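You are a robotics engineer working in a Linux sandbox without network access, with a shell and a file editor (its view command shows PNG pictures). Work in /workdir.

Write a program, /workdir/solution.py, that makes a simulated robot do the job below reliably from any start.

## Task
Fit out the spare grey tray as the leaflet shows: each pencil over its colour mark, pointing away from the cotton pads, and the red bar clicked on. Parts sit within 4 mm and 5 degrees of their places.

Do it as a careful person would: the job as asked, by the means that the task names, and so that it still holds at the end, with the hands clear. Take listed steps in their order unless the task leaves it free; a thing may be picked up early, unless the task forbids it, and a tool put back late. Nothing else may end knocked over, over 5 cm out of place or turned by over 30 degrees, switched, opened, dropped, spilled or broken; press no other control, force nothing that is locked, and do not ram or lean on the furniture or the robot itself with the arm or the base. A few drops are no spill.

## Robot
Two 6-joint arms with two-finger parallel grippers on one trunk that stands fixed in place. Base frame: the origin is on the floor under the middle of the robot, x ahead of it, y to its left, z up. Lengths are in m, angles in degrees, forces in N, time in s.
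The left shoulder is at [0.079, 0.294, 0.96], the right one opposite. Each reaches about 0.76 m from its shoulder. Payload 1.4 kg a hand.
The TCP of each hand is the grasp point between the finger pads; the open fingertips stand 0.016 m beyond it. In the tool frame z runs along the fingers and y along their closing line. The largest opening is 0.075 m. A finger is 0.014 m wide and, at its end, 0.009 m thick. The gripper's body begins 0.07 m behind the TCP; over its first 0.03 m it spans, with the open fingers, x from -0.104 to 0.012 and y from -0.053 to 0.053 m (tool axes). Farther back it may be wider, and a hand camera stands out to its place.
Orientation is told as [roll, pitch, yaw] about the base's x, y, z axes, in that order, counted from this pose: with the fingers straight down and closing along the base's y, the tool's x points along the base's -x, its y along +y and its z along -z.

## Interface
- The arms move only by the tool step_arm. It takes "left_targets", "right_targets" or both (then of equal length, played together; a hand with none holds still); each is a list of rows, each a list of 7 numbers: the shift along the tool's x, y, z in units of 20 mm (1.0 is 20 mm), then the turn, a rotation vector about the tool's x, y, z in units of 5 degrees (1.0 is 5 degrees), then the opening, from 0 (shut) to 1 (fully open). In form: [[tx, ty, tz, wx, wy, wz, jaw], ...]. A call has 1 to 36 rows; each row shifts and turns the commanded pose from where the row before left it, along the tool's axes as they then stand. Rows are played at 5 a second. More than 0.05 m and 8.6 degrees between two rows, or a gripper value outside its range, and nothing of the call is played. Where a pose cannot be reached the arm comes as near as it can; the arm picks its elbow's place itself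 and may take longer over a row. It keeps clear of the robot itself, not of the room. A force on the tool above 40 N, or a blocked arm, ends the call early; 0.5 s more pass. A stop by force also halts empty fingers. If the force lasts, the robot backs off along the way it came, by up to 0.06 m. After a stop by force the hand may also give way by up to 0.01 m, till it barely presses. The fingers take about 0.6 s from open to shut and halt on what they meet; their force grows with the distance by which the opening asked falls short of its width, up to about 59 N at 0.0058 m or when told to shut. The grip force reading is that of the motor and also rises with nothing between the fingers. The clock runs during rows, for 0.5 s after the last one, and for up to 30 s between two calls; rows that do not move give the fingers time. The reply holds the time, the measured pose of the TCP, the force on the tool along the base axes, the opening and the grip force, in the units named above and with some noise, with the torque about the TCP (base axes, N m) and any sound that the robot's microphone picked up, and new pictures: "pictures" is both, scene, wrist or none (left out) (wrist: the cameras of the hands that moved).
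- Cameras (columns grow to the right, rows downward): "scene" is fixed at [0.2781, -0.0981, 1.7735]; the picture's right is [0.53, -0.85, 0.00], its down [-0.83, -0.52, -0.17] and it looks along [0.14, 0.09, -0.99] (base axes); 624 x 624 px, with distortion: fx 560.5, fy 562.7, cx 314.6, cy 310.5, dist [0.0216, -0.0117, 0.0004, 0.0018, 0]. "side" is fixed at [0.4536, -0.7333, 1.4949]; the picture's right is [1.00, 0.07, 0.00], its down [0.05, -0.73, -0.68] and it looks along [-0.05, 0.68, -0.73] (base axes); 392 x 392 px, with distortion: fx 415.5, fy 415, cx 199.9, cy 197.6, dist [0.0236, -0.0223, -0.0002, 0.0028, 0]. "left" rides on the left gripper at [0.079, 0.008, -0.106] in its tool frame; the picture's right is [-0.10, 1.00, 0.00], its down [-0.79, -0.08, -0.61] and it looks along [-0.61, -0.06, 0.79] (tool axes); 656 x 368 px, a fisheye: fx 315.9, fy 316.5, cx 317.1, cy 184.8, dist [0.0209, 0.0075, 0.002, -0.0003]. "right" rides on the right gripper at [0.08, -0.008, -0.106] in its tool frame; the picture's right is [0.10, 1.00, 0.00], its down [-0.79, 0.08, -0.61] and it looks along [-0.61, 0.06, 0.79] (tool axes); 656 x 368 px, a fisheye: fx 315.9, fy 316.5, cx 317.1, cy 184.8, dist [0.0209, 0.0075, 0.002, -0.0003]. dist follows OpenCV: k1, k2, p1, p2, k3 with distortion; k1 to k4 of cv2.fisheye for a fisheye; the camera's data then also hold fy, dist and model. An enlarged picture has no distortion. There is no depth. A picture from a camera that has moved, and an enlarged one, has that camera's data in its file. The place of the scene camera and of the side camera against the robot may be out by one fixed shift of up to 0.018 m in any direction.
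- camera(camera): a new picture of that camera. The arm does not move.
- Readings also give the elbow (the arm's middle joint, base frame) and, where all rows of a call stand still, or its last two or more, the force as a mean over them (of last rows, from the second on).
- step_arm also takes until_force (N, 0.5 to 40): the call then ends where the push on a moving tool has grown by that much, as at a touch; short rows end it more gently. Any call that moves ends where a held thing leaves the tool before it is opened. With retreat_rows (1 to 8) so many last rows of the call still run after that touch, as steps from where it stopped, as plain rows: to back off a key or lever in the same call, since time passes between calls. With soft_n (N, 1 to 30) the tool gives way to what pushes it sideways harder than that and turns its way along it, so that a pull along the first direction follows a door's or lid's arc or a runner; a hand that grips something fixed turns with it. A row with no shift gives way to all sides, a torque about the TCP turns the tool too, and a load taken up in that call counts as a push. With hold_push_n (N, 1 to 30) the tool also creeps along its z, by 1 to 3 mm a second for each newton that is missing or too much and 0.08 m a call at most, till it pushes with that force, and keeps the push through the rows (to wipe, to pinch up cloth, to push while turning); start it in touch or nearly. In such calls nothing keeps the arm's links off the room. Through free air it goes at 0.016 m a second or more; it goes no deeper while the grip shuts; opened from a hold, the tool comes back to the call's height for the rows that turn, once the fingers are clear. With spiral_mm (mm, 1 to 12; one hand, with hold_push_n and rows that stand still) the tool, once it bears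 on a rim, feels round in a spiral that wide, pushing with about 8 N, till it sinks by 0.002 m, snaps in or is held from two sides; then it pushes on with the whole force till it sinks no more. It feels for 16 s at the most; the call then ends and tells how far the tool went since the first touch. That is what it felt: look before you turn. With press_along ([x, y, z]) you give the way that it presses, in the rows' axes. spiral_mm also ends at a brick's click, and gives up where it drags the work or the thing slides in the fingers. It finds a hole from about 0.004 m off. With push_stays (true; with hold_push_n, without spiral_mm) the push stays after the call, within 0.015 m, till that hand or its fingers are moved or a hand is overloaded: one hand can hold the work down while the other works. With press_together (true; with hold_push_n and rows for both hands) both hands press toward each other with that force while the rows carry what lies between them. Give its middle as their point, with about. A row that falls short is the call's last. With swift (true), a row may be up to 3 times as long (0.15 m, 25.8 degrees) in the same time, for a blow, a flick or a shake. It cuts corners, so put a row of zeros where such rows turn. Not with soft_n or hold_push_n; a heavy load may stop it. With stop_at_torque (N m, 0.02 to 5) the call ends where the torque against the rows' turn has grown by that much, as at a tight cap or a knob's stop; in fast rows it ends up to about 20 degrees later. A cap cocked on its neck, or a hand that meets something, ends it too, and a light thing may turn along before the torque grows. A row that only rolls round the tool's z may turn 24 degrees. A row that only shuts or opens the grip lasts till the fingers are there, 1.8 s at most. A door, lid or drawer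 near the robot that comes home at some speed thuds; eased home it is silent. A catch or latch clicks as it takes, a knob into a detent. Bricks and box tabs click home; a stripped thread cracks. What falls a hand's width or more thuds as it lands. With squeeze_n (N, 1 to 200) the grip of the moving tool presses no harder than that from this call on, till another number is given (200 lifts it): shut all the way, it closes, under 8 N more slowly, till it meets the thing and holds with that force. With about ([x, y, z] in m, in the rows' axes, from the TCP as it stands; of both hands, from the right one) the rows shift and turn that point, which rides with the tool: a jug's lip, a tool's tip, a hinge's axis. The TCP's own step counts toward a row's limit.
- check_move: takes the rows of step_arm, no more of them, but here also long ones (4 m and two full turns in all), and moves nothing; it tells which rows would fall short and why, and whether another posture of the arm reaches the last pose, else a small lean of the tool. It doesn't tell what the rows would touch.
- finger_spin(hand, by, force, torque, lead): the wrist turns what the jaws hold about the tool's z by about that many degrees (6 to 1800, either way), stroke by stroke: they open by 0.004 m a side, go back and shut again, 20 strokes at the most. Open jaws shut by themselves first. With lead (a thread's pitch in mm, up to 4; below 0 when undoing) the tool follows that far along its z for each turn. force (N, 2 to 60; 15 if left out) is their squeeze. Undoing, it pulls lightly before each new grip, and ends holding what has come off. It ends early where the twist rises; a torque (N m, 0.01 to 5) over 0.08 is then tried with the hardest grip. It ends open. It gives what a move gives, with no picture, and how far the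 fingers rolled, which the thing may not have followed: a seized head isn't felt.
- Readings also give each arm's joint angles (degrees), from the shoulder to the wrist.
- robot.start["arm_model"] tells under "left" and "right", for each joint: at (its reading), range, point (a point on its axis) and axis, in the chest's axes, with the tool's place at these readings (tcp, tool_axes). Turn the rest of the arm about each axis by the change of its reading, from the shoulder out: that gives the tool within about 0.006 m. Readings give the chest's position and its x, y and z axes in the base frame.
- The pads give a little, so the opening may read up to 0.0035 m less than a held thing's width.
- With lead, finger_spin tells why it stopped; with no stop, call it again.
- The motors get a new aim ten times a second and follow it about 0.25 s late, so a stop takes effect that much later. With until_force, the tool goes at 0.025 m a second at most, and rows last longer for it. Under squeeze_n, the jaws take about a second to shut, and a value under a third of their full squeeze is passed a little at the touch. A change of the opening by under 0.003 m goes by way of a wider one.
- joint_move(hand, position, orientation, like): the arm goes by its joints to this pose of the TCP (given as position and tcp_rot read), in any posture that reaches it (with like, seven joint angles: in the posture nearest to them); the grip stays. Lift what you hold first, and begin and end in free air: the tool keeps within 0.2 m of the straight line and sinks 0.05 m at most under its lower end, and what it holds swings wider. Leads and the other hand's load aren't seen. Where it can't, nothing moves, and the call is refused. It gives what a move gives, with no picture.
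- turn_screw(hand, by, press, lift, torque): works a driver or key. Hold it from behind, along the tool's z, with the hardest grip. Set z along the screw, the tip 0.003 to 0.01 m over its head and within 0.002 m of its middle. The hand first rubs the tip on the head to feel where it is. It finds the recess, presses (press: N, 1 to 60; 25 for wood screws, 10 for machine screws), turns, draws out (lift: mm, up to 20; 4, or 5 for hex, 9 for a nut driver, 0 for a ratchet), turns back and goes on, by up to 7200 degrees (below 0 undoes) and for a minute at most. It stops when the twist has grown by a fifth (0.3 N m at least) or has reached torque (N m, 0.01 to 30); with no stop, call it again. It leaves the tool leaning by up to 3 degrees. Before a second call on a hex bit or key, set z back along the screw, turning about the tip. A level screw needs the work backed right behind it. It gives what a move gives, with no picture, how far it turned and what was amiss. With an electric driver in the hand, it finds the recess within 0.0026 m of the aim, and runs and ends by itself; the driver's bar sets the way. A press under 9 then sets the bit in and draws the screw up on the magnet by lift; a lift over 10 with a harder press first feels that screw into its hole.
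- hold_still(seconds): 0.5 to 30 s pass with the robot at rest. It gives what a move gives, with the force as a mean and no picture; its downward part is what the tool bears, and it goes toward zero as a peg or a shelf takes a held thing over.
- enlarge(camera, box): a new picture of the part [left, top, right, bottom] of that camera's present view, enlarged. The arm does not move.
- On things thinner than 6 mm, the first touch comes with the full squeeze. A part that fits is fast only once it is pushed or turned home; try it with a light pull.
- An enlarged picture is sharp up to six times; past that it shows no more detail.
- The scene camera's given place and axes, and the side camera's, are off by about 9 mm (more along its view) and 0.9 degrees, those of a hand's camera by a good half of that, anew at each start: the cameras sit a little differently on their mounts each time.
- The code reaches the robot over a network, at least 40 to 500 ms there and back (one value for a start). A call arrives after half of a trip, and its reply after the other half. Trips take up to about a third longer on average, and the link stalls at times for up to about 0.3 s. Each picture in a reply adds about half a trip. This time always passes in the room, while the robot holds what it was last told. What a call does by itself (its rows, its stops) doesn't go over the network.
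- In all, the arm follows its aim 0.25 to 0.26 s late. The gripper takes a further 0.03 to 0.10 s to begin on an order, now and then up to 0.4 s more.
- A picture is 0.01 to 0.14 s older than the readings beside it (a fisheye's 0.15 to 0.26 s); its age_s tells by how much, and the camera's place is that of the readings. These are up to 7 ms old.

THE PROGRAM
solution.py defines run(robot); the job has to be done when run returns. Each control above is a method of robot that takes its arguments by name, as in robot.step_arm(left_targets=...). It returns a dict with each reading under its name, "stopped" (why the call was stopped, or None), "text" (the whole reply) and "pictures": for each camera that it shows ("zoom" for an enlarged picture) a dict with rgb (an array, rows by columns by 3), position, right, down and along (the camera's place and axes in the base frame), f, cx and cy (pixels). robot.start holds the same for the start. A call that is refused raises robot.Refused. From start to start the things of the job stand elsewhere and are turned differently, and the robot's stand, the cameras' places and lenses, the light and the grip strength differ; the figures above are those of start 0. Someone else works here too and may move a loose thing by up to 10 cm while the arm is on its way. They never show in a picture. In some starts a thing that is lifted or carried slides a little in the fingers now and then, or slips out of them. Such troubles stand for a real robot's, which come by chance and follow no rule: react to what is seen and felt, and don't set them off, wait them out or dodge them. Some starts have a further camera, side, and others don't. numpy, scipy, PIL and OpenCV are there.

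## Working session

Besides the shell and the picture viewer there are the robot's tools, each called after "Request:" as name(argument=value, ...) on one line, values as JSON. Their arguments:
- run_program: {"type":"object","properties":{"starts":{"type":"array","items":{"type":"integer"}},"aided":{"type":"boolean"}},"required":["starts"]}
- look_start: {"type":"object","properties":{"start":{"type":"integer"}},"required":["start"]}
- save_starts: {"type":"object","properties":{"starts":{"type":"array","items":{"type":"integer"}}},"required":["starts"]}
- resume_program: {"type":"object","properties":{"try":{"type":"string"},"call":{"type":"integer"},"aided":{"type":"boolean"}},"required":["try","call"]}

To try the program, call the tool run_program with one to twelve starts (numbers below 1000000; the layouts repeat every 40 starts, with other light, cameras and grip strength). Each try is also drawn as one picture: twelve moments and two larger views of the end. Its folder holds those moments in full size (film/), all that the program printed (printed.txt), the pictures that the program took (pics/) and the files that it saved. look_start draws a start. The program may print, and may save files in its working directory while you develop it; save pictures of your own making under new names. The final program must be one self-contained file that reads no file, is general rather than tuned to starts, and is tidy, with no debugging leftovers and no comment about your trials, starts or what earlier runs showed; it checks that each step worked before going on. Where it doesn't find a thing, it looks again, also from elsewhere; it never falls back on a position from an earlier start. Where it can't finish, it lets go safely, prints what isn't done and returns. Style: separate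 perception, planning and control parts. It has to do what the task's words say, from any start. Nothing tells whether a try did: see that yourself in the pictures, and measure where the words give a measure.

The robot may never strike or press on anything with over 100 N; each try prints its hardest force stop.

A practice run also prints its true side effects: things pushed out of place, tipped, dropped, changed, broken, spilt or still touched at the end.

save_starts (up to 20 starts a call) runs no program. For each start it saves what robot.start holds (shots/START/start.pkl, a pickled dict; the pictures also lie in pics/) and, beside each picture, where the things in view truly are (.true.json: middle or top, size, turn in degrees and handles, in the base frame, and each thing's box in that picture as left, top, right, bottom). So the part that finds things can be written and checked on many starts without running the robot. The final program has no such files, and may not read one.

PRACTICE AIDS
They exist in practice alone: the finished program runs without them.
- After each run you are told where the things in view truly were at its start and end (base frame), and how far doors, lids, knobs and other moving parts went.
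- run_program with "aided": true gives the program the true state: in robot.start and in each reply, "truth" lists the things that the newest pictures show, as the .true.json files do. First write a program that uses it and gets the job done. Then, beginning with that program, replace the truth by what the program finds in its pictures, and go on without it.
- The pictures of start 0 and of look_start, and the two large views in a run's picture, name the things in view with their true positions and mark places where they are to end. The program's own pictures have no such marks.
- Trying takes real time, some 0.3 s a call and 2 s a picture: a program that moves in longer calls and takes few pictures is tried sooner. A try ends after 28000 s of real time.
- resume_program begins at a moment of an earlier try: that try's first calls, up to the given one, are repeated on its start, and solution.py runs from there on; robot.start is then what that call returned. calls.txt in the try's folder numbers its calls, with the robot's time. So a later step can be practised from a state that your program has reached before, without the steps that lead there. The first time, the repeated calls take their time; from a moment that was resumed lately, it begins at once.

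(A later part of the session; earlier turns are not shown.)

```bash
cd /workdir && cat src/30_view.py src/31_fit.py
```

```text
# ======================================================================
# Perception: pictures and the fit of models to their edges
# ======================================================================

PIXEL_ORIGIN = 0.5
EDGE_NOISE = 0.6


class View:
    """One picture, its lens and its camera's pose: as read (`given`) and as found (`pose`)."""

    def __init__(self, picture):
        axes = np.column_stack([picture["right"], picture["down"], picture["along"]])
        u, _, vt = np.linalg.svd(axes)
        self.given = pose(u @ vt, np.array(picture["position"]) * 1000)
        self.pose = self.given
        self.rgb = np.asarray(picture["rgb"])
        self.tone = np.log(self.rgb.astype(np.float32) + 8)
        self.size = np.array(self.rgb.shape[1::-1])
        self.focal = np.array([picture["f"], picture.get("fy", picture["f"])], float)
        self.centre = np.array([picture["cx"], picture["cy"]], float) - PIXEL_ORIGIN
        self.dist = np.array(picture.get("dist", [0] * 5), float)
        self.fisheye = picture.get("model") == "fisheye"

    def lens(self, points):
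        """Pixels of points that are given in the camera's frame."""
        x, y, z = np.moveaxis(points, -1, 0)
        k = self.dist
        if self.fisheye:
            r = np.hypot(x, y) + 1e-9
            a = np.arctan2(r, z)
            a2 = np.minimum(a * a, 2.5)
            scale = a * (1 + a2 * (k[0] + a2 * (k[1] + a2 * (k[2] + a2 * k[3])))) / r
            u, v = x * scale, y * scale
        else:
            z = np.maximum(z, 1e-3)
            x, y = x / z, y / z
            r2 = np.minimum(x * x + y * y, 1.5)
            scale = 1 + r2 * (k[0] + r2 * (k[1] + r2 * k[4]))
            u = x * scale + 2 * k[2] * x * y + k[3] * (r2 + 2 * x * x)
            v = y * scale + 2 * k[3] * x * y + k[2] * (r2 + 2 * y * y)
        return np.stack([u, v], -1) * self.focal + self.centre

    def project(self, points):
        return self.lens(carry(inverse(self.pose), points))

    def rays(self, pixels):
        """Directions, in the frame of `pose`, in which pixels look."""
        flat = (pixels - self.centre) / self.focal
        for _ in range(4):
            if self.fisheye:
                a = np.linalg.norm(flat, axis=-1, keepdims=True)
                ray = np.concatenate([unit(flat) * np.sin(a), np.cos(a)], -1)
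            else:
                ray = np.concatenate([flat, np.ones_like(flat[..., :1])], -1)
            flat = flat + 0.97 * (pixels - self.lens(ray)) / self.focal
        return unit(ray) @ self.pose[:3, :3].T

    def shows(self, pixels, margin=2):
        inside = ((pixels >= margin) & (pixels <= self.size - 1 - margin)).all(-1)
        if self.fisheye:
            inside &= np.linalg.norm((pixels - self.centre) / self.focal, axis=-1) < 1.06
        return inside

    def sample(self, pixels):
        """Log colours at a grid or a list of pixels."""
        grid = np.float32(pixels if pixels.ndim == 3 else pixels[None])
        tones = cv2.remap(self.tone, grid[..., 0], grid[..., 1], cv2.INTER_LINEAR,
                          borderMode=cv2.BORDER_REPLICATE)
        return tones.reshape(pixels.shape[:-1] + (3,))
def tone_of(materials, normals):
    """The expected log colour of faces, up to the picture's own brightness and cast."""
    return np.array([TONES[m] for m in materials]) - SIDE_SHADE * (1 - normals[:, 2:].clip(0, 1))


def shade_split(tones):
    """Log colours as two hue values and a brightness that counts for less."""
    r, g, b = np.moveaxis(tones, -1, 0)
    return np.stack([(r - g) * 0.7, (r + g - 2 * b) * 0.41, (r + g + b) * 0.2], -1)


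class Outline:
    """Points on those edges of a body at which a view should show a change of colour or shade."""

    def __init__(self, view, solids, body_pose, scenery, spacing=6.0):
        body = placed(solids, body_pose)
        eye = view.pose[:3, 3]
        points, tangents, inward, owners = self._edge_points(view, body, eye, spacing)
        pixels = view.project(points)
        along = unit(view.project(points + 0.2 * tangents) - pixels)
        normals = along[:, ::-1] * [1, -1]
        normals *= -np.sign(((view.project(points + 0.2 * inward) - pixels) * normals).sum(1))[:, None]

        everything = body + list(scenery)
        names = np.array([s.material for s in everything] + [UNKNOWN])
        probes = pixels + np.array([-0.5, -1.6, 0.6, 2.0])[:, None, None] * normals
        index, ranges, faces = cast(everything, eye, view.rays(probes.reshape(-1, 2)))
        seen, ranges, faces = names[index].reshape(4, -1), ranges.reshape(4, -1), faces.reshape(4, -1, 3)
        own = np.linalg.norm(points - eye, axis=1)
        slack = 1.0 + 6 * own / view.focal[0]
        keep = ((seen[0] == names[owners]) & (seen[1] == seen[0]) & (seen[2] == seen[3])
                & (seen[0] != UNKNOWN) & (seen[2] != UNKNOWN)
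                & ((seen[2] != seen[0]) | np.isin(seen[0], CREASED))
                & (np.abs(ranges[0] - own) < 3 * slack) & (ranges[2] > own - slack))
        contrast = np.zeros((len(points), 3))
        if keep.any():
            contrast[keep] = shade_split(tone_of(seen[3][keep], faces[3][keep])
                                         - tone_of(seen[1][keep], faces[1][keep]))
        keep &= np.linalg.norm(contrast, axis=1) > 0.11
        self.view, self.normals, self.contrast = view, normals[keep], contrast[keep]
        self.tolerance = 1.0 + 0.25 * view.focal[0] / own[keep]
        self.points, self.materials = carry(inverse(body_pose), points[keep]), seen[0][keep]

    @staticmethod
    def _edge_points(view, body, eye, spacing):
        """Evenly spaced points on outlines and creases, their tangents, and the way into a face."""
        rows = []
        for i, solid in enumerate(body):
            if len(solid.edges):
                facing = solid.planes[:, :3] @ eye + solid.planes[:, 3] > 0
                front = facing[solid.sides]
                light = solid.planes[solid.sides, 2].clip(0, 1)
                creases = front.all(1) & (np.ptp(light, axis=1) > 0.5)
                useful = (front.sum(1) == 1) | creases
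                lit = solid.sides[np.arange(len(front)), (front * (1 + light)).argmax(1)]
                rows.append((solid.edges[useful], solid.middles[lit[useful]], np.full(useful.sum(), i)))
        edges, middles, owners = map(np.concatenate, zip(*rows))
        shares = np.linspace(0, 1, 13)
        spans = edges[:, 1] - edges[:, 0]
        track = view.project(edges[:, :1] + shares[:, None] * spans[:, None])
        run = np.linalg.norm(np.diff(track, axis=1), axis=2).clip(1e-6, 400)
        run = np.cumsum(np.pad(run, ((0, 0), (1, 0))), axis=1)
        which, places = [np.zeros(0, int)], [np.zeros(0)]
        for k in np.flatnonzero((run[:, -1] > 3) & view.shows(track, -60).any(1)):
            count = max(1, int(run[k, -1] / spacing))
            places.append(np.interp((np.arange(count) + 0.5) / count * run[k, -1], run[k], shares))
            which.append(np.full(count, k))
        which, places = np.concatenate(which), np.concatenate(places)
        points = edges[which, 0] + places[:, None] * spans[which]
        inside = view.shows(view.project(points), 4)
        points, which = points[inside], which[inside]
        return points, unit(spans[which]), unit(middles[which] - points), owners[which]

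    def search(self, pixels, reach):
        """Offsets along the normals to the edges that look as expected, and which were found."""
        steps = np.arange(-math.ceil(reach) - 3, math.ceil(reach) + 3.1, 0.5)
        along = self.normals[:, ::-1] * [1, -1]
        line = pixels[:, None] + steps[None, :, None] * self.normals[:, None]
        tones = sum(self.view.sample(line + k * along[:, None]) for k in (-1.2, 0, 1.2)) / 3
        before = (tones[:, 1:-11] + tones[:, 2:-10] + tones[:, 3:-9]) / 3
        after = (tones[:, 11:-1] + tones[:, 10:-2] + tones[:, 9:-3]) / 3
        change = shade_split(after - before)
        size = np.linalg.norm(self.contrast, axis=1)[:, None]
        match = (change * self.contrast[:, None]).sum(2) / size
        stray = np.sqrt(np.maximum((change ** 2).sum(2) - match ** 2, 0))
        score = (np.minimum(match, size + 0.1 * match) - 0.25 * (match - 1.8 * size).clip(0, 2 * size)
                 - 0.5 * stray) / size
        rows = np.arange(len(pixels))
        best = (score * (1 - 0.3 * (steps[6:-6] / (reach + 1)) ** 2)).argmax(1)
        colours = np.exp(tones)
        direction = unit(np.exp(after[rows, best]) - np.exp(before[rows, best]))
        slope = ((colours[:, 2:] - colours[:, :-2]) * direction[:, None]).sum(2)
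        window = best[:, None] + 5 + np.arange(-3, 4)
        peak = window[rows, slope[rows[:, None], window].argmax(1)]
        window = peak[:, None] + np.arange(-2, 3)
        weight = np.maximum(slope[rows[:, None], window] - 0.4 * slope[rows, peak][:, None], 0) + 1e-9
        offsets = (weight * steps[window + 1]).sum(1) / weight.sum(1)
        found = (score[rows, best] > np.minimum(0.22, 0.08 / size[:, 0])) & (match[rows, best] > 0.05)
        found &= self.view.shows(pixels, 3)
        return offsets, found


class Fit:
    """A body's pose fitted to its edges in some views.

    `spread` (6 x k) holds the small motions, in the body's frame, that the guess may be out by.
    `share` is the part of the edge points that lie on an edge of the picture after the fit.
    """

    def __init__(self, views, solids, guess, spread, scenery, reach):
        self.guess, self.spread, self.pose = guess, np.asarray(spread, float), guess
        self.state = np.zeros(self.spread.shape[1])
        self.information = np.eye(len(self.state))
        self.share, self.count = 0.0, 0
        drawn = None
        for limit in self._reaches(reach):
            if drawn is None or self._moved(drawn) > 1.5:
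                self.outlines = [Outline(v, solids, self.pose, scenery) for v in views]
                self.outlines = [o for o in self.outlines if len(o.points)]
                drawn = self.pose
            if not self.outlines:
                return
            self._improve(limit)

    @staticmethod
    def _reaches(reach):
        while reach > 3:
            yield reach
            reach *= 0.6
        yield from (3, 2.5)

    def _moved(self, drawn):
        return np.percentile(np.linalg.norm(self._pixels(self.pose) - self._pixels(drawn), axis=1), 90)

    def _pixels(self, t):
        return np.concatenate([o.view.project(carry(t, o.points)) for o in self.outlines])

    def _pose_at(self, state):
        return self.guess @ nudge(self.spread @ state)

    def _improve(self, reach):
        normals = np.concatenate([o.normals for o in self.outlines])
        pixels = self._pixels(self.pose)
        searches = [o.search(o.view.project(carry(self.pose, o.points)), reach) for o in self.outlines]
        offsets, found = map(np.concatenate, zip(*searches))
        slopes = np.stack([((self._pixels(self._pose_at(self.state + 0.01 * e)) - pixels)
                            * normals).sum(1) / 0.01 for e in np.eye(len(self.state))], 1)
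        _, group, sizes = np.unique(np.concatenate([o.materials for o in self.outlines]),
                                    return_inverse=True, return_counts=True)
        trust = found / (1 + sizes[group] / 70) / (EDGE_NOISE + 0.15 * reach) ** 2
        step = np.zeros_like(self.state)
        for scale in np.geomspace(max(reach * 0.7, 1.0), max(reach * 0.25, 0.6), 6):
            weights = trust / (1 + ((offsets - slopes @ step) / scale) ** 2) ** 2
            self.information = slopes.T @ (weights[:, None] * slopes) + np.eye(len(step))
            step = np.linalg.solve(self.information, slopes.T @ (weights * offsets) - self.state)
        self.state = self.state + step
        self.pose = self._pose_at(self.state)
        tolerance = np.concatenate([o.tolerance for o in self.outlines])
        self.matched = found & (np.abs(offsets - slopes @ step) < tolerance)
        self.count, self.share = int(self.matched.sum()), self.matched.mean()

    @property
    def covariance(self):
        return self.spread @ np.linalg.solve(self.information, self.spread.T)
```

```bash
cd /workdir && cat src/32_locate.py src/33_find.py src/34_lookout.py
```

```text
class CameraFix:
    """A camera's pose in the board's frame, from the known things that its views show.

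    `guess` and `covariance` (small motions in the camera's frame) tell what is known before;
    `riders` are things that move with the camera, in its frame.
    """

    def __init__(self, views, solids, guess, covariance, riders=(), reach=8.0):
        for view in views:
            view.pose = guess
        spread = -adjoint(guess) @ np.linalg.cholesky(covariance)
        fit = Fit(views, solids, np.eye(4), spread, placed(riders, guess), reach)
        self.pose = inverse(fit.pose) @ guess
        self.share, self.count, self.fit = fit.share, fit.count, fit
        back = np.linalg.inv(np.linalg.cholesky(covariance))
        self.information = back.T @ (fit.information - np.eye(6)) @ back
        self.surprise = np.linalg.norm(fit.state)
        for view in views:
            view.pose = self.pose


def silhouette(view, solids):
    """The pixels of a view that some solids cover."""
    columns, rows = view.size
    grid = np.stack(np.meshgrid(np.arange(0.0, columns, 4), np.arange(0.0, rows, 4)), -1)
    covered = cast(solids, view.pose[:3, 3], view.rays(grid.reshape(-1, 2)))[0] >= 0
    covered = ndimage.binary_dilation(covered.reshape(grid.shape[:2]))
    return np.kron(covered, np.ones((4, 4), bool))[:rows, :columns]


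def overhead(view, frame, xs, ys, z, hidden):
    """A picture's log colours on a level grid (rows along y), and where the picture shows it."""
    grid = np.stack(np.broadcast_arrays(xs[None], ys[:, None], z), -1)
    pixels = view.project(carry(frame, grid))
    shown = view.shows(pixels)
    columns, rows = np.int32(pixels[shown]).T
    shown[shown] = ~hidden[rows, columns]
    return view.sample(pixels), shown


def match_board(view, solids, yaws, reach, blinds=()):
    """Poses of a camera, best first, at which its picture lies best on the board's pattern.

    They are sought from the view's present pose, turned by `yaws` and shifted by up to `reach`.
    """
    cell = 4.0
    xs, ys = (np.arange(low - 12, high + 12, cell) for low, high in (BOARD_X, BOARD_Y))
    eye = np.array([0, 0, 1e5])
    grid = np.stack(np.broadcast_arrays(xs[None], ys[:, None], 0), -1).reshape(-1, 3)
    tones = np.array([TONES.get(s.material, TONES["wall"]) for s in solids])[cast(solids, eye, unit(grid - eye))[0]]
    pattern = cv2.GaussianBlur(np.float32(shade_split(tones).reshape(len(ys), len(xs), 3)), (0, 0), 0.7)
    wide_xs, wide_ys = (np.arange(v[0] - reach, v[-1] + reach, cell) for v in (xs, ys))
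    hidden = silhouette(view, blinds)
    guesses = []
    for yaw in yaws:
        tones, shown = overhead(view, turn(Z_AXIS, yaw), wide_xs, wide_ys, 0, hidden)
        picture = np.float32(shade_split(tones))
        picture[~shown] = picture[shown].mean(0) if shown.any() else 0
        scores = cv2.matchTemplate(picture, pattern, cv2.TM_CCOEFF_NORMED)
        _, score, _, (column, row) = cv2.minMaxLoc(scores)
        board = turn(Z_AXIS, yaw) @ shift(wide_xs[column] - xs[0], wide_ys[row] - ys[0])
        guesses.append((score, inverse(board) @ view.pose))
    return [guess for _, guess in sorted(guesses, key=lambda g: -g[0])[:4]]


def fit_mount(views, lens, opening):
    """A hand camera's pose on the tool, from the fingers in its views; None if they do not show."""
    scenery = [box((-3000, 3000), (-3000, 3000), (300, 310), "backdrop", False),
               box((-310, -300), (-3000, 3000), (-3000, 3000), "backdrop", False),
               box((-104, 14), (-80, 80), (-110, -54), UNKNOWN, False)]
    views = [copy.copy(view) for view in views]
    for view in views:
        view.pose = lens
    fingers, spread = finger_solids(opening), np.diag([4, 4, 4, 1, 1, 1])
    rough = max((Fit([view], fingers, np.eye(4), spread, scenery, 35) for view in views), key=lambda f: f.share)
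    fit = Fit(views, fingers, rough.pose, spread, scenery, 6)
    return inverse(fit.pose) @ lens if fit.share > 0.55 else None
def chroma(tones):
    """The hue and saturation of log colours as a point in a plane; grey lies at its origin."""
    r, g, b = np.moveaxis(np.exp(tones - TONES["table"]), -1, 0)
    return np.stack([(r - g) * 2.1, (r + g - 2 * b) * 1.2], -1) / (r + g + b)[..., None]


def likeness(tones, expected, shading=0.0):
    """How well log colours match (0 to 1) a colour that may be up to `shading` darker."""
    wanted = chroma(expected)
    error, vivid = chroma(tones) - wanted, np.linalg.norm(wanted, axis=-1)
    radial = (error * unit(wanted)).sum(-1)
    aside = (error ** 2).sum(-1) - radial ** 2
    light = np.log(np.exp(tones).sum(-1) / np.exp(expected).sum(-1))
    light = light - np.clip(light, -shading, 0)
    return np.exp(-0.5 * (aside / (0.05 + 0.08 * vivid) ** 2 + (radial / (0.06 + 0.25 * vivid)) ** 2
                          + (light / (0.14 + 0.3 * vivid)) ** 2))


class Evidence:
    """Weighs the colours that a view shows around a spot for and against a body lying there."""

    def __init__(self, view, scenery, solids, body_pose):
        self.eye = view.pose[:3, 3]
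        corners = np.vstack([s.corners for s in solids])
        half = np.abs(corners).max(0)
        half[1:] = half[1:].max()
        grid = np.array(list(itertools.product(np.linspace(-1, 1, 9), (-1, 1), (-1, 1))))
        outline = view.project(carry(body_pose, grid * (half + [25, 12, 12])))
        region = np.zeros(view.size[::-1], np.uint8)
        cv2.fillConvexPoly(region, cv2.convexHull(np.int32(outline.clip(-3000, 3000))), 1)
        stride = int(math.sqrt(region.sum() / 5000)) + 1
        pixels = np.argwhere(region[::stride, ::stride])[:, ::-1] * float(stride)
        pixels = pixels[view.shows(pixels)]
        self.rays = view.rays(pixels)
        self.tones = view.tone[np.int32(pixels[:, 1]), np.int32(pixels[:, 0])]
        expected, self.ranges, known = self._render(scenery)
        ground = known & ~np.isfinite(cast(placed(solids, body_pose), self.eye, self.rays)[1])
        if ground.sum() > 20:
            self.tones = self.tones - np.median((self.tones - expected)[ground], 0)
        self.without = np.where(known, likeness(self.tones, expected, 0.25), 0.4)

    def _render(self, solids):
        index, ranges, normals = cast(solids, self.eye, self.rays)
        names = np.array([s.material for s in solids] + [UNKNOWN])[index]
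        known = names != UNKNOWN
        expected = np.zeros((len(names), 3))
        if known.any():
            expected[known] = tone_of(names[known], normals[known])
        return expected, ranges, known

    def gain(self, solids, body_pose):
        """How much better the colours are explained with the body: in all, and per pixel of it."""
        expected, ranges, known = self._render(placed(solids, body_pose))
        shown = known & (ranges < self.ranges + 1)
        gains = (likeness(self.tones, expected + 0.1, 0.3) - self.without)[shown]
        return gains.sum(), gains.sum() / (len(gains) + 5)


class Sighting:
    """A part's pose fitted in a view, with how well the picture bears it out.

    With `ranging` off, the picture is not trusted for the part's distance from the camera.
    """

    def __init__(self, view, part, guess, covariance, scenery, evidence, ranging):
        values, vectors = np.linalg.eigh(covariance)
        spread = vectors * np.sqrt(values.clip(1e-6))
        eye = carry(inverse(guess), view.pose[:3, 3])
        away = np.zeros(6)
        if not ranging:
            seen = Outline(view, part.solids, guess, scenery).points
            away[:3] = 4 * unit(unit(seen - eye).sum(0))
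        reach = min(22.0, 3 + 6 * view.focal[0] / np.linalg.norm(eye))
        fit = Fit([view], part.solids, guess, np.column_stack([spread, away]), scenery, reach)
        self.pose, self.share, self.count = guess @ nudge(spread @ fit.state[:6]), fit.share, fit.count
        self.gain, self.mean_gain = evidence.gain(part.solids, fit.pose)
        self.merit = max(self.gain, 0.1) * self.share ** 2 * (1 + 0.15 * guess[2, 2])
        self.likely = self.count > 12 and self.share > (0.45 if self.mean_gain > 0.12 else 0.62)
        self.fit = fit


def sight(view, part, guesses, scenery, loyalty=1.0, ranging=True):
    """The best sighting of a part out of some guesses, each a pose and its covariance.

    Another has to be `loyalty` times as good as the first guess's to be taken instead.
    """
    evidence = Evidence(view, scenery, part.solids, guesses[0][0])
    first, *others = (Sighting(view, part, *guess, scenery, evidence, ranging) for guess in guesses)
    return max([first] + [s for s in others if s.merit > loyalty * first.merit], key=lambda s: s.merit)


class Survey:
    """The work area as some views from one place show it, searched for parts by their colours."""

    CELL, HEIGHT = 1.5, 6.0

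    def __init__(self, views, world, blinds=()):
        self.views, self.world, self.blinds = views, world, list(blinds)
        self.xs, self.ys = np.arange(*WORK_X, self.CELL), np.arange(*WORK_Y, self.CELL)
        self.tones = np.zeros((len(self.ys), len(self.xs), 3), np.float32)
        self.shown = np.zeros(self.tones.shape[:2], bool)
        for view in sorted(views, key=lambda v: v.focal[0]):
            tones, shown = overhead(view, np.eye(4), self.xs, self.ys, self.HEIGHT, silhouette(view, self.blinds))
            self.tones[shown] = tones[shown]
            self.shown |= shown
        solids = world.solids()
        index = self._paint(solids)
        names = np.array([s.material for s in solids] + [UNKNOWN])[index]
        error = self.tones - np.array([TONES.get(s.material, TONES["wall"]) for s in solids])[index]
        ground = self.shown & np.isin(names, ("wood", "table", "floor"))
        if ground.any():
            cast_off = np.median(error[ground], 0)
            light = (error - cast_off).mean(2)
            ground &= np.abs(error - cast_off - light[..., None]).max(2) < 0.08
            field = np.zeros_like(light)
            for limit in (0.5, 0.2):
                weight = np.float32(ground & (np.abs(light - field) < limit))
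                field = cv2.blur(weight * light, (75, 75)) / (cv2.blur(weight, (75, 75)) + 0.02)
            self.tones -= np.float32(cast_off + field[..., None])

    def _paint(self, solids):
        """Which solid covers each cell, as seen from the camera (-1: none)."""
        eye = self.views[0].pose[:3, 3]
        index = np.full(self.shown.shape, -1, np.int32)
        for i in np.argsort([s.corners[:, 2].max() for s in solids]):
            offsets = solids[i].corners - eye
            flat = eye[:2] + offsets[:, :2] * (self.HEIGHT - eye[2]) / np.minimum(offsets[:, 2:], -5)
            cells = np.int32((flat - [self.xs[0], self.ys[0]]) / self.CELL * 4).clip(-30000, 30000)
            cv2.fillConvexPoly(index, cv2.convexHull(cells), int(i), shift=2)
        return index

    def lines(self, part, count):
        """Level poses along which the part's colour shows, likeliest first."""
        solids = self.world.solids(part)
        index = self._paint(solids)
        expected = np.array([TONES.get(s.material, TONES["wall"]) for s in solids] + [np.zeros(3)])[index]
        plain = np.array([s.material in ("wood", "table", "floor") for s in solids] + [False])[index]
        behind = np.where(plain, likeness(self.tones, expected, 0.1), likeness(self.tones, expected, 0.6))
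        pale = part.material in ("pads", "divider")
        own = likeness(self.tones, TONES[part.material] + 0.05, 0.1 if pale else 0.55)
        colour = np.float32(self.shown * own ** 2 / (own + behind + 0.02))
        length, narrow, wide = 2 * part.half[0], 2 * part.half[1:].min(), 2 * part.half[1:].max()
        inner = (length * 0.95, wide * 0.9 if pale or part.kind == "block" else narrow)
        sizes = [tuple(int(v / self.CELL / 2) * 2 + 1 for v in size)
                 for size in (inner, (length + 12, wide + 14), (length + 24, wide + 26))]
        hollow = np.prod(sizes[1]) / np.prod(sizes[2])
        side = int(np.hypot(*colour.shape))
        peaks = []
        for yaw in np.arange(0, 180, 2.0 if length > 100 else 5.0):
            warp = cv2.getRotationMatrix2D((colour.shape[1] / 2, colour.shape[0] / 2), yaw, 1)
            warp[:, 2] += (side - np.array(colour.shape[::-1])) / 2
            turned = cv2.warpAffine(colour, warp, (side, side))
            body, near, far = (cv2.blur(turned, size) for size in sizes)
            score = body - (far - hollow * near) / (1 - hollow)
            for _ in range(2):
                _, best, _, spot = cv2.minMaxLoc(score)
                cv2.circle(score, spot, int(20 / self.CELL), -1, -1)
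                cell = cv2.invertAffineTransform(warp) @ [*spot, 1]
                peaks.append((best, cell * self.CELL + [self.xs[0], self.ys[0]], yaw))
        chosen = []
        for score, spot, yaw in sorted(peaks, key=lambda p: -p[0]):
            offsets = [np.abs((spot - c[:2, 3]) @ c[:2, :2]) for c in chosen]
            if score > 0.15 and all(x > length / 2 or y > wide / 2 + 8 for x, y in offsets):
                chosen.append(shift(*spot, self.HEIGHT) @ turn(Z_AXIS, yaw))
        return chosen[:count]

    def best_view(self, t):
        def merit(view):
            pixel = view.project(t[:3, 3])
            return min(np.r_[pixel, view.size - pixel].min(), 110) * math.sqrt(view.focal[0])
        return max(self.views, key=merit)

    def examine(self, part, guesses):
        """The best fit of a part out of some level poses that it may lie in."""
        return sight(self.best_view(guesses[0]), part, [self.world.lying(part, level) for level in guesses],
                     self.world.solids(part) + self.blinds)

    def along(self, part, line):
        """Level poses in which a part would show its colour along a line."""
        eye = self.views[0].pose[:3, 3]
        guesses = []
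        for lie in part.lies():
            level = line @ lie
            height = self.world.resting(part, level)[2, 3]
            level[:3, 3] = eye + (line[:3, 3] - eye) * (height - eye[2]) / (self.HEIGHT - eye[2])
            guesses.append(level @ shift(9.0 if part.kind == "pencil" else 0.0))
        return guesses

    def in_store(self, part):
        """The part's pose if it lies in the rack or stands in its holder."""
        if part.kind == "pencil":
            rows = np.abs(self.ys - RACK_Y) < 70
            own = likeness(self.tones[rows], TONES[part.material] + 0.05, 0.55) * self.shown[rows]
            eye = self.views[0].pose[:3, 3]
            seen_at = eye[0] + (RACK_X - eye[0]) * (self.HEIGHT - eye[2]) / (RACK_Z - eye[2])
            x = RACK_X[np.interp(seen_at, self.xs, ndimage.uniform_filter1d(own.mean(0), 3)).argmax()]
            sighting = self.examine(part, [shift(x, RACK_Y) @ turn(Z_AXIS, a) for a in (-90, 90)])
            return sighting if sighting.share > 0.7 and sighting.mean_gain > 0.25 else None
        if part.material == "divider":
            sighting = self.examine(part, [shift(*DIVIDER_STAND)])
            return sighting if sighting.likely else None
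        return None

    def find(self, part):
        """The part's likeliest pose; None if nothing looks enough like it."""
        sightings = []
        for line in self.lines(part, 3):
            sighting = self.examine(part, self.along(part, line))
            if sighting.share > 0.45 and sighting.mean_gain > 0.17:
                sightings.append(sighting)
                if sighting.share > 0.75 and sighting.mean_gain > 0.25:
                    break
        return max(sightings, key=lambda s: s.share * s.mean_gain, default=None)
class Lookout:
    """Takes pictures, and keeps the world and the hands' models true to what they show."""

    TILES = ((80, -270), (80, 0), (80, 270), (260, -200), (260, 200))
    USUAL_BOARD = shift(330, 0, BOARD_HEIGHT)

    def __init__(self, robot, world):
        self.robot, self.world = robot, world
        self.cameras = [name for name in ("scene", "side") if name in robot.start["pictures"]]
        self.board = None

    def survey(self, camera):
        """The work area as a fixed camera shows it; None if the board cannot be made out."""
        whole = View(self.robot.camera(camera=camera)["pictures"][camera])
        known = self.board is not None
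        whole.pose = inverse(self.board if known else self.USUAL_BOARD) @ whole.given
        solids, spread = self.world.board + self.world.tray, np.diag([20, 20, 20, 1.2, 1.2, 1.2]) ** 2
        blinds = placed(chest_solids(), whole.pose @ inverse(whole.given))
        guesses = match_board(whole, solids, range(-6, 7, 3) if known else range(-30, 31, 3), 100 if known else 400, blinds)
        fix = max((CameraFix([whole], solids, guess, spread, reach=10) for guess in guesses), key=lambda f: f.count)
        if fix.share < 0.35:
            return None
        whole.pose = fix.pose
        tiles = [self._zoom(camera, whole, spot) for spot in self.TILES]
        whole.pose = CameraFix(tiles, solids, fix.pose, spread / 9, reach=8).pose
        board = whole.given @ inverse(whole.pose)
        self.board = self.board if known else board
        return Survey(tiles + [whole], self.world, placed(chest_solids(), inverse(board)))

    def _zoom(self, camera, whole, spot):
        half = whole.size[0] * 0.185
        middle = np.clip(whole.project(np.array([*spot, 0.0])), half, whole.size - half)
        corners = [int(v) for v in np.r_[middle - half, middle + half]]
        return View(self.robot.enlarge(camera=camera, box=corners)["pictures"]["zoom"])

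    def locate(self, survey, parts):
        """Looks for parts in a survey. Each takes the pose found; those not found lose theirs."""
        for part in parts:
            part.pose = None
        for part in reversed(parts):
            sighting = survey.in_store(part)
            part.seated = sighting is not None
            sighting = sighting or survey.find(part)
            part.pose = sighting and part.upright(sighting.pose)

    def look(self, arm, others, without):
        """A picture from a hand's camera, which also corrects that hand's model.

        `others` are further solids that may hide things; `without` is a part not to rely on.
        """
        view, model, world = arm.picture(), arm.model, self.world
        marks = world.board + world.tray + world.shapes(lambda part: part.seated and part is not without)
        loose = world.shapes(lambda part: not part.seated or part is without)
        guess, doubt = view.pose, model.doubt()
        riders = placed(hand_mask(arm.opening) + arm.load, inverse(model.mount)) + placed(loose + others, inverse(guess))
        reach = 5 + 3 * math.sqrt(4 * np.trace(doubt[:3, :3]) + 30 * np.trace(doubt[3:, 3:]))
        fix = CameraFix([view], marks, guess, doubt, riders, min(reach, 30))
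        if fix.share < 0.55 and (reach > 30 or fix.count > 40):
            view.pose = guess
            guesses = match_board(view, marks, range(-9, 10, 3), 100, placed(riders, guess))[:2]
            fixes = [CameraFix([view], marks, other, doubt, riders, 25) for other in guesses]
            fix = max([fix] + [f for f in fixes if f.share > 0.6 and f.count > 120], key=lambda f: f.share)
        view.fixed = fix.share > 0.5 and fix.count > 25
        if view.fixed:
            model.correct(fix.pose, fix.information)
        view.pose, view.hand = model.camera(), placed(hand_mask(arm.opening), model.tool())
        return view

    def track_tray(self, view, load=()):
        """Takes note of how the tray has shifted on the board."""
        world = self.world
        spread = np.diag([0.8, 0.8, 0, 0, 0, 0.25])[:, [0, 1, 5]]
        fit = Fit([view], world.tray, np.eye(4), spread, world.board + world.shapes(bool) + view.hand + list(load), 6)
        if fit.share > 0.55 and fit.count > 60:
            world.move_tray(fit.pose)

    def track(self, view, part):
        """Finds a part anew in a hand's view, near where it was or else anywhere. Tells whether it is found."""
        world, sighting = self.world, None
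        if part.pose is not None:
            guesses = [(part.pose, lying_spread(part.pose, 3, *((0.4, 0.4) if part.seated else (0.9, 1.3)), 2))]
            if not part.seated:
                guesses += [world.lying(part, levelled(part.pose) @ shift(slide)) for slide in (0, -7, 7)]
            sighting = sight(view, part, guesses, world.solids(part) + view.hand, 1.15)
        if sighting is None or not sighting.likely:
            sighting = Survey([view], world, view.hand).find(part)
            part.seated = part.seated and sighting is None
        if sighting is not None:
            part.pose = part.upright(sighting.pose)
        return sighting is not None

    def in_hand(self, view, arm):
        """The tool's pose on the part that a hand holds; None if its view does not show the part."""
        pads = shift(z=FINGERTIP - 4)
        spread = np.diag([1.5, 0.4, 1.2, 1.0, 1.2, 0.8]) ** 2
        scenery = self.world.solids() + view.hand

        def guess(slide, drop, swing):
            hold = shift(slide) @ arm.grasp.hold @ pads @ shift(z=-drop) @ turn(Y_AXIS, swing)
            return arm.pose @ pads @ inverse(hold), adjoint(hold) @ spread @ adjoint(hold).T

        sighting = sight(view, arm.part, [guess(slide, 0, 0) for slide in (0, -6, 6)], scenery, 1.3, False)
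        if not sighting.likely or sighting.share < 0.7:
            slips = itertools.product((0, -12, 12), (0, 3), (0, -8, 8, -18, 18, -32, 32))
            sighting = sight(view, arm.part, [guess(*slip) for slip in slips], scenery, 1.3, False)
        return inverse(sighting.pose) @ arm.pose if sighting.likely else None

    def offered(self, view, giver, where):
        """The pose of a part that the other hand holds near `where`; None if the view does not show it."""
        fingers = placed(hand_mask(giver.opening), where @ giver.grasp.hold)
        spread = np.diag([3.0, 3.0, 3.0, 1.5, 1.5, 1.5]) ** 2
        guesses = [(where @ shift(0, y, z), spread) for y, z in ((0, 0), (6, 0), (-6, 0), (0, 6), (0, -6))]
        sighting = sight(view, giver.part, guesses, self.world.solids() + view.hand + fingers, 1.1)
        return sighting.pose if sighting.likely else None

    def in_place(self, view, part):
        """The pose of a part that sits at or near its place; None if the view does not show it there."""
        guesses = [(part.goal @ shift(slide), lying_spread(part.goal, 2, 0.6, 1.0, 2)) for slide in (0, -6, 6)]
        sighting = sight(view, part, guesses, self.world.solids(part) + view.hand, 1.15)
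        return sighting.pose if sighting.likely else None
```

```bash
cd /workdir && cat src/40_kinematics.py
```

```text
# ======================================================================
# Planning: arm kinematics, and the error between readings and the true hand
# ======================================================================

JOINTS = [0, 1, 3, 4, 5, 6]
DOWN = pose(np.diag([-1.0, 1, -1]))


def tool_reading(reply, hand):
    rotation = Rotation.from_euler("xyz", reply[hand + "_tcp_rot"], degrees=True).as_matrix()
    return pose(rotation, np.array(reply[hand + "_position"]) * 1000) @ DOWN


class Kinematics:
    """An arm in the base frame: a turning shoulder, three pitch joints, a swing and a roll."""

    ZERO = np.array([0.0, 0, 90, 0, 90, 0])

    def __init__(self, start, hand):
        model = start["arm_model"][hand]
        chest = shift(*np.array(start["chest position"]) * 1000)
        self.low, self.high = np.array(model["range"])[JOINTS].T
        self.points = carry(chest, np.array(model["point"])[JOINTS] * 1000)
        self.axes = unit(np.array(model["axis"])[JOINTS])
        self.tool = chest @ pose(np.array(model["tool_axes"]).T, np.array(model["tcp"]) * 1000)
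        self.points, axes, tool = self.chain(2 * self.ZERO - np.array(model["at"])[JOINTS])
        self.points[:, 1] = self.points[0, 1]
        self.axes, self.tool = np.round(axes), pose(np.round(tool[:3, :3]), tool[:3, 3])
        self.tool[1, 3] = self.points[0, 1]
        self.wrist = np.array([self.points[4, 0], self.points[0, 1], self.points[5, 2]])
        self.points[3, 2] = self.wrist[2]

    def chain(self, joints):
        """The joints' points and axes and the tool's pose."""
        t, points, axes = np.eye(4), [], []
        for point, axis, angle in zip(self.points, self.axes, np.radians(joints - self.ZERO)):
            points.append(carry(t, point))
            axes.append(t[:3, :3] @ axis)
            rotation = rotation_of(axis * angle)
            t = t @ pose(rotation, point - rotation @ point)
        return np.array(points), np.array(axes), t @ self.tool

    def forward(self, joints):
        return self.chain(joints)[2]

    def solve(self, target):
        """The joint angles for a pose, elbow up; the elbow is straight if the pose is too far."""
        wrist = carry(target @ inverse(self.tool), self.wrist) - self.points[0]
        azimuth = heading(wrist)
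        rotation = turn(Z_AXIS, -azimuth)[:3, :3] @ target[:3, :3] @ self.tool[:3, :3].T
        swing = math.asin(np.clip(rotation[1, 0], -1, 1))
        pitch = math.atan2(-rotation[2, 0], rotation[0, 0])
        roll = math.atan2(-rotation[1, 2], rotation[1, 1])
        shoulder, upper, fore = np.diff(self.points[:4], axis=0)
        link = self.wrist[0] - self.points[3, 0]
        out = math.hypot(*wrist[:2]) - shoulder[0] - link * math.cos(pitch)
        up = wrist[2] - shoulder[2] + link * math.sin(pitch)
        a, b = np.linalg.norm(upper), np.linalg.norm(fore)
        cosine = np.clip((out * out + up * up - a * a - b * b) / (2 * a * b), -1, 1)
        bend = math.acos(cosine)
        lean = math.atan2(out, up) - math.atan2(b * math.sin(bend), a + b * cosine)
        second = lean - math.atan2(upper[0], upper[2])
        third = lean + bend - math.atan2(fore[0], fore[2]) - second
        angles = np.degrees([0, second, third, pitch - second - third,
                             swing * self.axes[4, 2], roll * self.axes[5, 0]])
        angles[0] = azimuth * self.axes[0, 2]
        return self.ZERO + wrap(angles)

    def slack(self, joints):
        """Degrees to the nearest joint limit or to the stretched elbow; negative if beyond."""
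        return min((joints - self.low).min(), (self.high - joints).min(), (joints[2] - 26) / 2)

    def jacobian(self, joints):
        """Small tool motions (tool frame) per degree of each joint."""
        points, axes, tool = self.chain(joints)
        return np.vstack([tool[:3, :3].T @ np.cross(axes, tool[:3, 3] - points).T * math.radians(1),
                          tool[:3, :3].T @ axes.T])

    def loads(self, joints):
        """The torques (N m) of the arm's own weight on its joints."""
        points, axes, tool = self.chain(joints)
        centres = np.array([(points[1] + points[2]) / 2, (points[2] + points[3]) / 2, points[4],
                            carry(tool, (-40, 0, -110))])
        weights = 0.0098 * np.array([1.3, 1.0, 0.5, 0.9]) * (np.arange(6)[:, None] < [2, 3, 4, 6])
        levers = weights @ centres - weights.sum(1)[:, None] * points
        return levers[:, 0] * axes[:, 1] - levers[:, 1] * axes[:, 0]


class HandModel:
    """Where a hand truly is in the board's frame: a Kalman filter over the arm's errors.

    The rows of the state are the error of the arm's stand and of the camera's seat, and for each
    joint its offset, its give under load, its backlash, and a rest that fades as the arm moves.
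    `lens` is the camera's given pose on the tool, `mount` its pose as found from the fingers.
    """

    SPREAD = np.array([[25, 25, 15, 1.2, 1.2, 1.5], [5, 5, 5, 0.8, 0.8, 0.8], [1.5] * 6,
                       [0.1, 0.2, 0.3, 0.6, 1.0, 1.0], [0.4] * 6, [0.15] * 6])
    BACKLASH = np.array([0.17, 0.10, 0.07, 0.07, 0.08, 0.06])
    NOISE = np.diag([0.15, 0.15, 0.15, 0.04, 0.04, 0.04]) ** 2

    def __init__(self, kinematics, lens, joints):
        self.kinematics, self.lens, self.mount = kinematics, lens, lens
        self.joints, self.play = joints, np.zeros(6)
        self.foot = shift(*kinematics.points[0])
        self.begin(np.eye(4))

    def begin(self, board):
        """Starts afresh from the board's pose in the base frame."""
        self.stand = inverse(board) @ self.foot
        self.covariance = np.diag(self.SPREAD.ravel() ** 2)
        self._set(np.zeros((6, 6)))

    def _set(self, state):
        self.state = state
        self.base = self.stand @ nudge(state[0]) @ inverse(self.foot)
        self.seat = self.lens @ nudge(state[1])

    def _bend(self, joints):
        offset, give, _, rest = self.state[2:]
        return offset + give * self.kinematics.loads(joints) + rest

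    def camera(self):
        bent = self.joints + self._bend(self.joints) + (1 + self.state[4]) * self.play
        return self.base @ self.kinematics.forward(bent) @ self.seat

    def tool(self):
        return self.camera() @ inverse(self.mount)

    def tool_at(self, joints):
        return self.base @ self.kinematics.forward(joints + self._bend(joints)) @ self.seat @ inverse(self.mount)

    def in_base(self, tool):
        """A true pose of the tool as the bent arm holds it in the base frame."""
        return inverse(self.base) @ tool @ self.mount @ inverse(self.seat)

    def joints_for(self, tool):
        """The joint readings at which the tool truly has a pose, backlash aside."""
        bent = self.kinematics.solve(self.in_base(tool))
        return bent - self._bend(bent - self._bend(bent))

    def pass_through(self, path):
        """Takes note of the joint readings that the arm went through."""
        travel = 0.0
        for joints in path:
            self.play = np.clip(self.play - (joints - self.joints), -self.BACKLASH, self.BACKLASH)
            travel += np.linalg.norm(joints - self.joints)
            self.joints = joints
        fade = np.ones((6, 6))
        fade[5] = math.exp(-travel / 60 - 0.01)
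        self.covariance *= np.outer(fade, fade)
        self.covariance += np.diag(((1 - fade ** 2) * self.SPREAD ** 2).ravel())
        self._set(self.state * fade)

    def _slopes(self):
        per_joint = adjoint(inverse(self.lens)) @ self.kinematics.jacobian(self.joints)
        return np.hstack([adjoint(inverse(self.camera()) @ self.stand), np.eye(6), per_joint,
                          per_joint * self.kinematics.loads(self.joints), per_joint * self.play, per_joint])

    def doubt(self):
        """The covariance of the camera's pose, in its own frame."""
        slopes = self._slopes()
        return slopes @ self.covariance @ slopes.T + self.NOISE

    def correct(self, camera, information):
        """Takes in the camera's pose as a picture gave it, and the information that the picture added."""
        for _ in range(2):
            before = self.doubt()
            gain = self.covariance @ np.linalg.solve(before, self._slopes()).T
            self._set(self.state + (gain @ step_of(inverse(self.camera()) @ camera)).reshape(6, 6))
        after = np.linalg.inv(np.linalg.inv(before) + information)
        covariance = self.covariance - gain @ (before - after) @ gain.T
        self.covariance = (covariance + covariance.T) / 2


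class Lag:
    """How far the joints' readings stay behind their commands: a Kalman filter.

    The state is an offset of each joint, an offset of the tool (outward and up), the friction of
    each joint, and the share of the shoulder's load that adds to its friction.
    """

    START = np.r_[np.zeros(8), 0.25, 0.14, 0.45, 0.35, 0.42, 0.4, 0.072]
    SPREAD = np.r_[[0.15] * 6, 1.2, 1.2, [0.06] * 6, 0.015]
    DRIFT = np.r_[[0.02] * 6, 0.12, 0.2, [0.007] * 6, 0.0]
    JITTER = np.array([0.08, 0.1, 0.15, 0.15, 0.1, 0.1])

    def __init__(self, kinematics):
        self.kinematics = kinematics
        self.state, self.covariance = self.START.copy(), np.diag(self.SPREAD ** 2)

    def _slopes(self, joints, way):
        shifts = self.kinematics.forward(joints)[:3, :3].T @ turn(Z_AXIS, joints[0])[:3, [0, 2]]
        shifts = np.linalg.lstsq(self.kinematics.jacobian(joints), np.pad(shifts, ((0, 3), (0, 0))), rcond=0.003)[0]
        return np.column_stack([np.eye(6), shifts, np.diag(way), way * np.abs(self.kinematics.loads(joints)) * np.eye(6)[1]])

    def expected(self, joints, way):
        """The lag of joints that last moved in these ways (1, -1, or 0 for none)."""
        return self._slopes(joints, way) @ self.state

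    def learn(self, joints, way, lag, travel):
        """Takes in the lag that was left after some degrees of travel, for the joints that moved."""
        self.covariance += np.diag(self.DRIFT ** 2) * (0.25 + min(travel, 60) / 30)
        slopes = self._slopes(joints, way)[way != 0]
        error = lag[way != 0] - slopes @ self.state
        noise = np.diag(self.JITTER[way != 0] ** 2) + 0.4 * np.outer(slopes[:, 6], slopes[:, 6])
        weight = np.linalg.inv(slopes @ self.covariance @ slopes.T + noise)
        gain = self.covariance @ slopes.T @ weight / max(1.0, error @ weight @ error / 8)
        self.state = self.state + gain @ error
        self.covariance = self.covariance - gain @ slopes @ self.covariance
```

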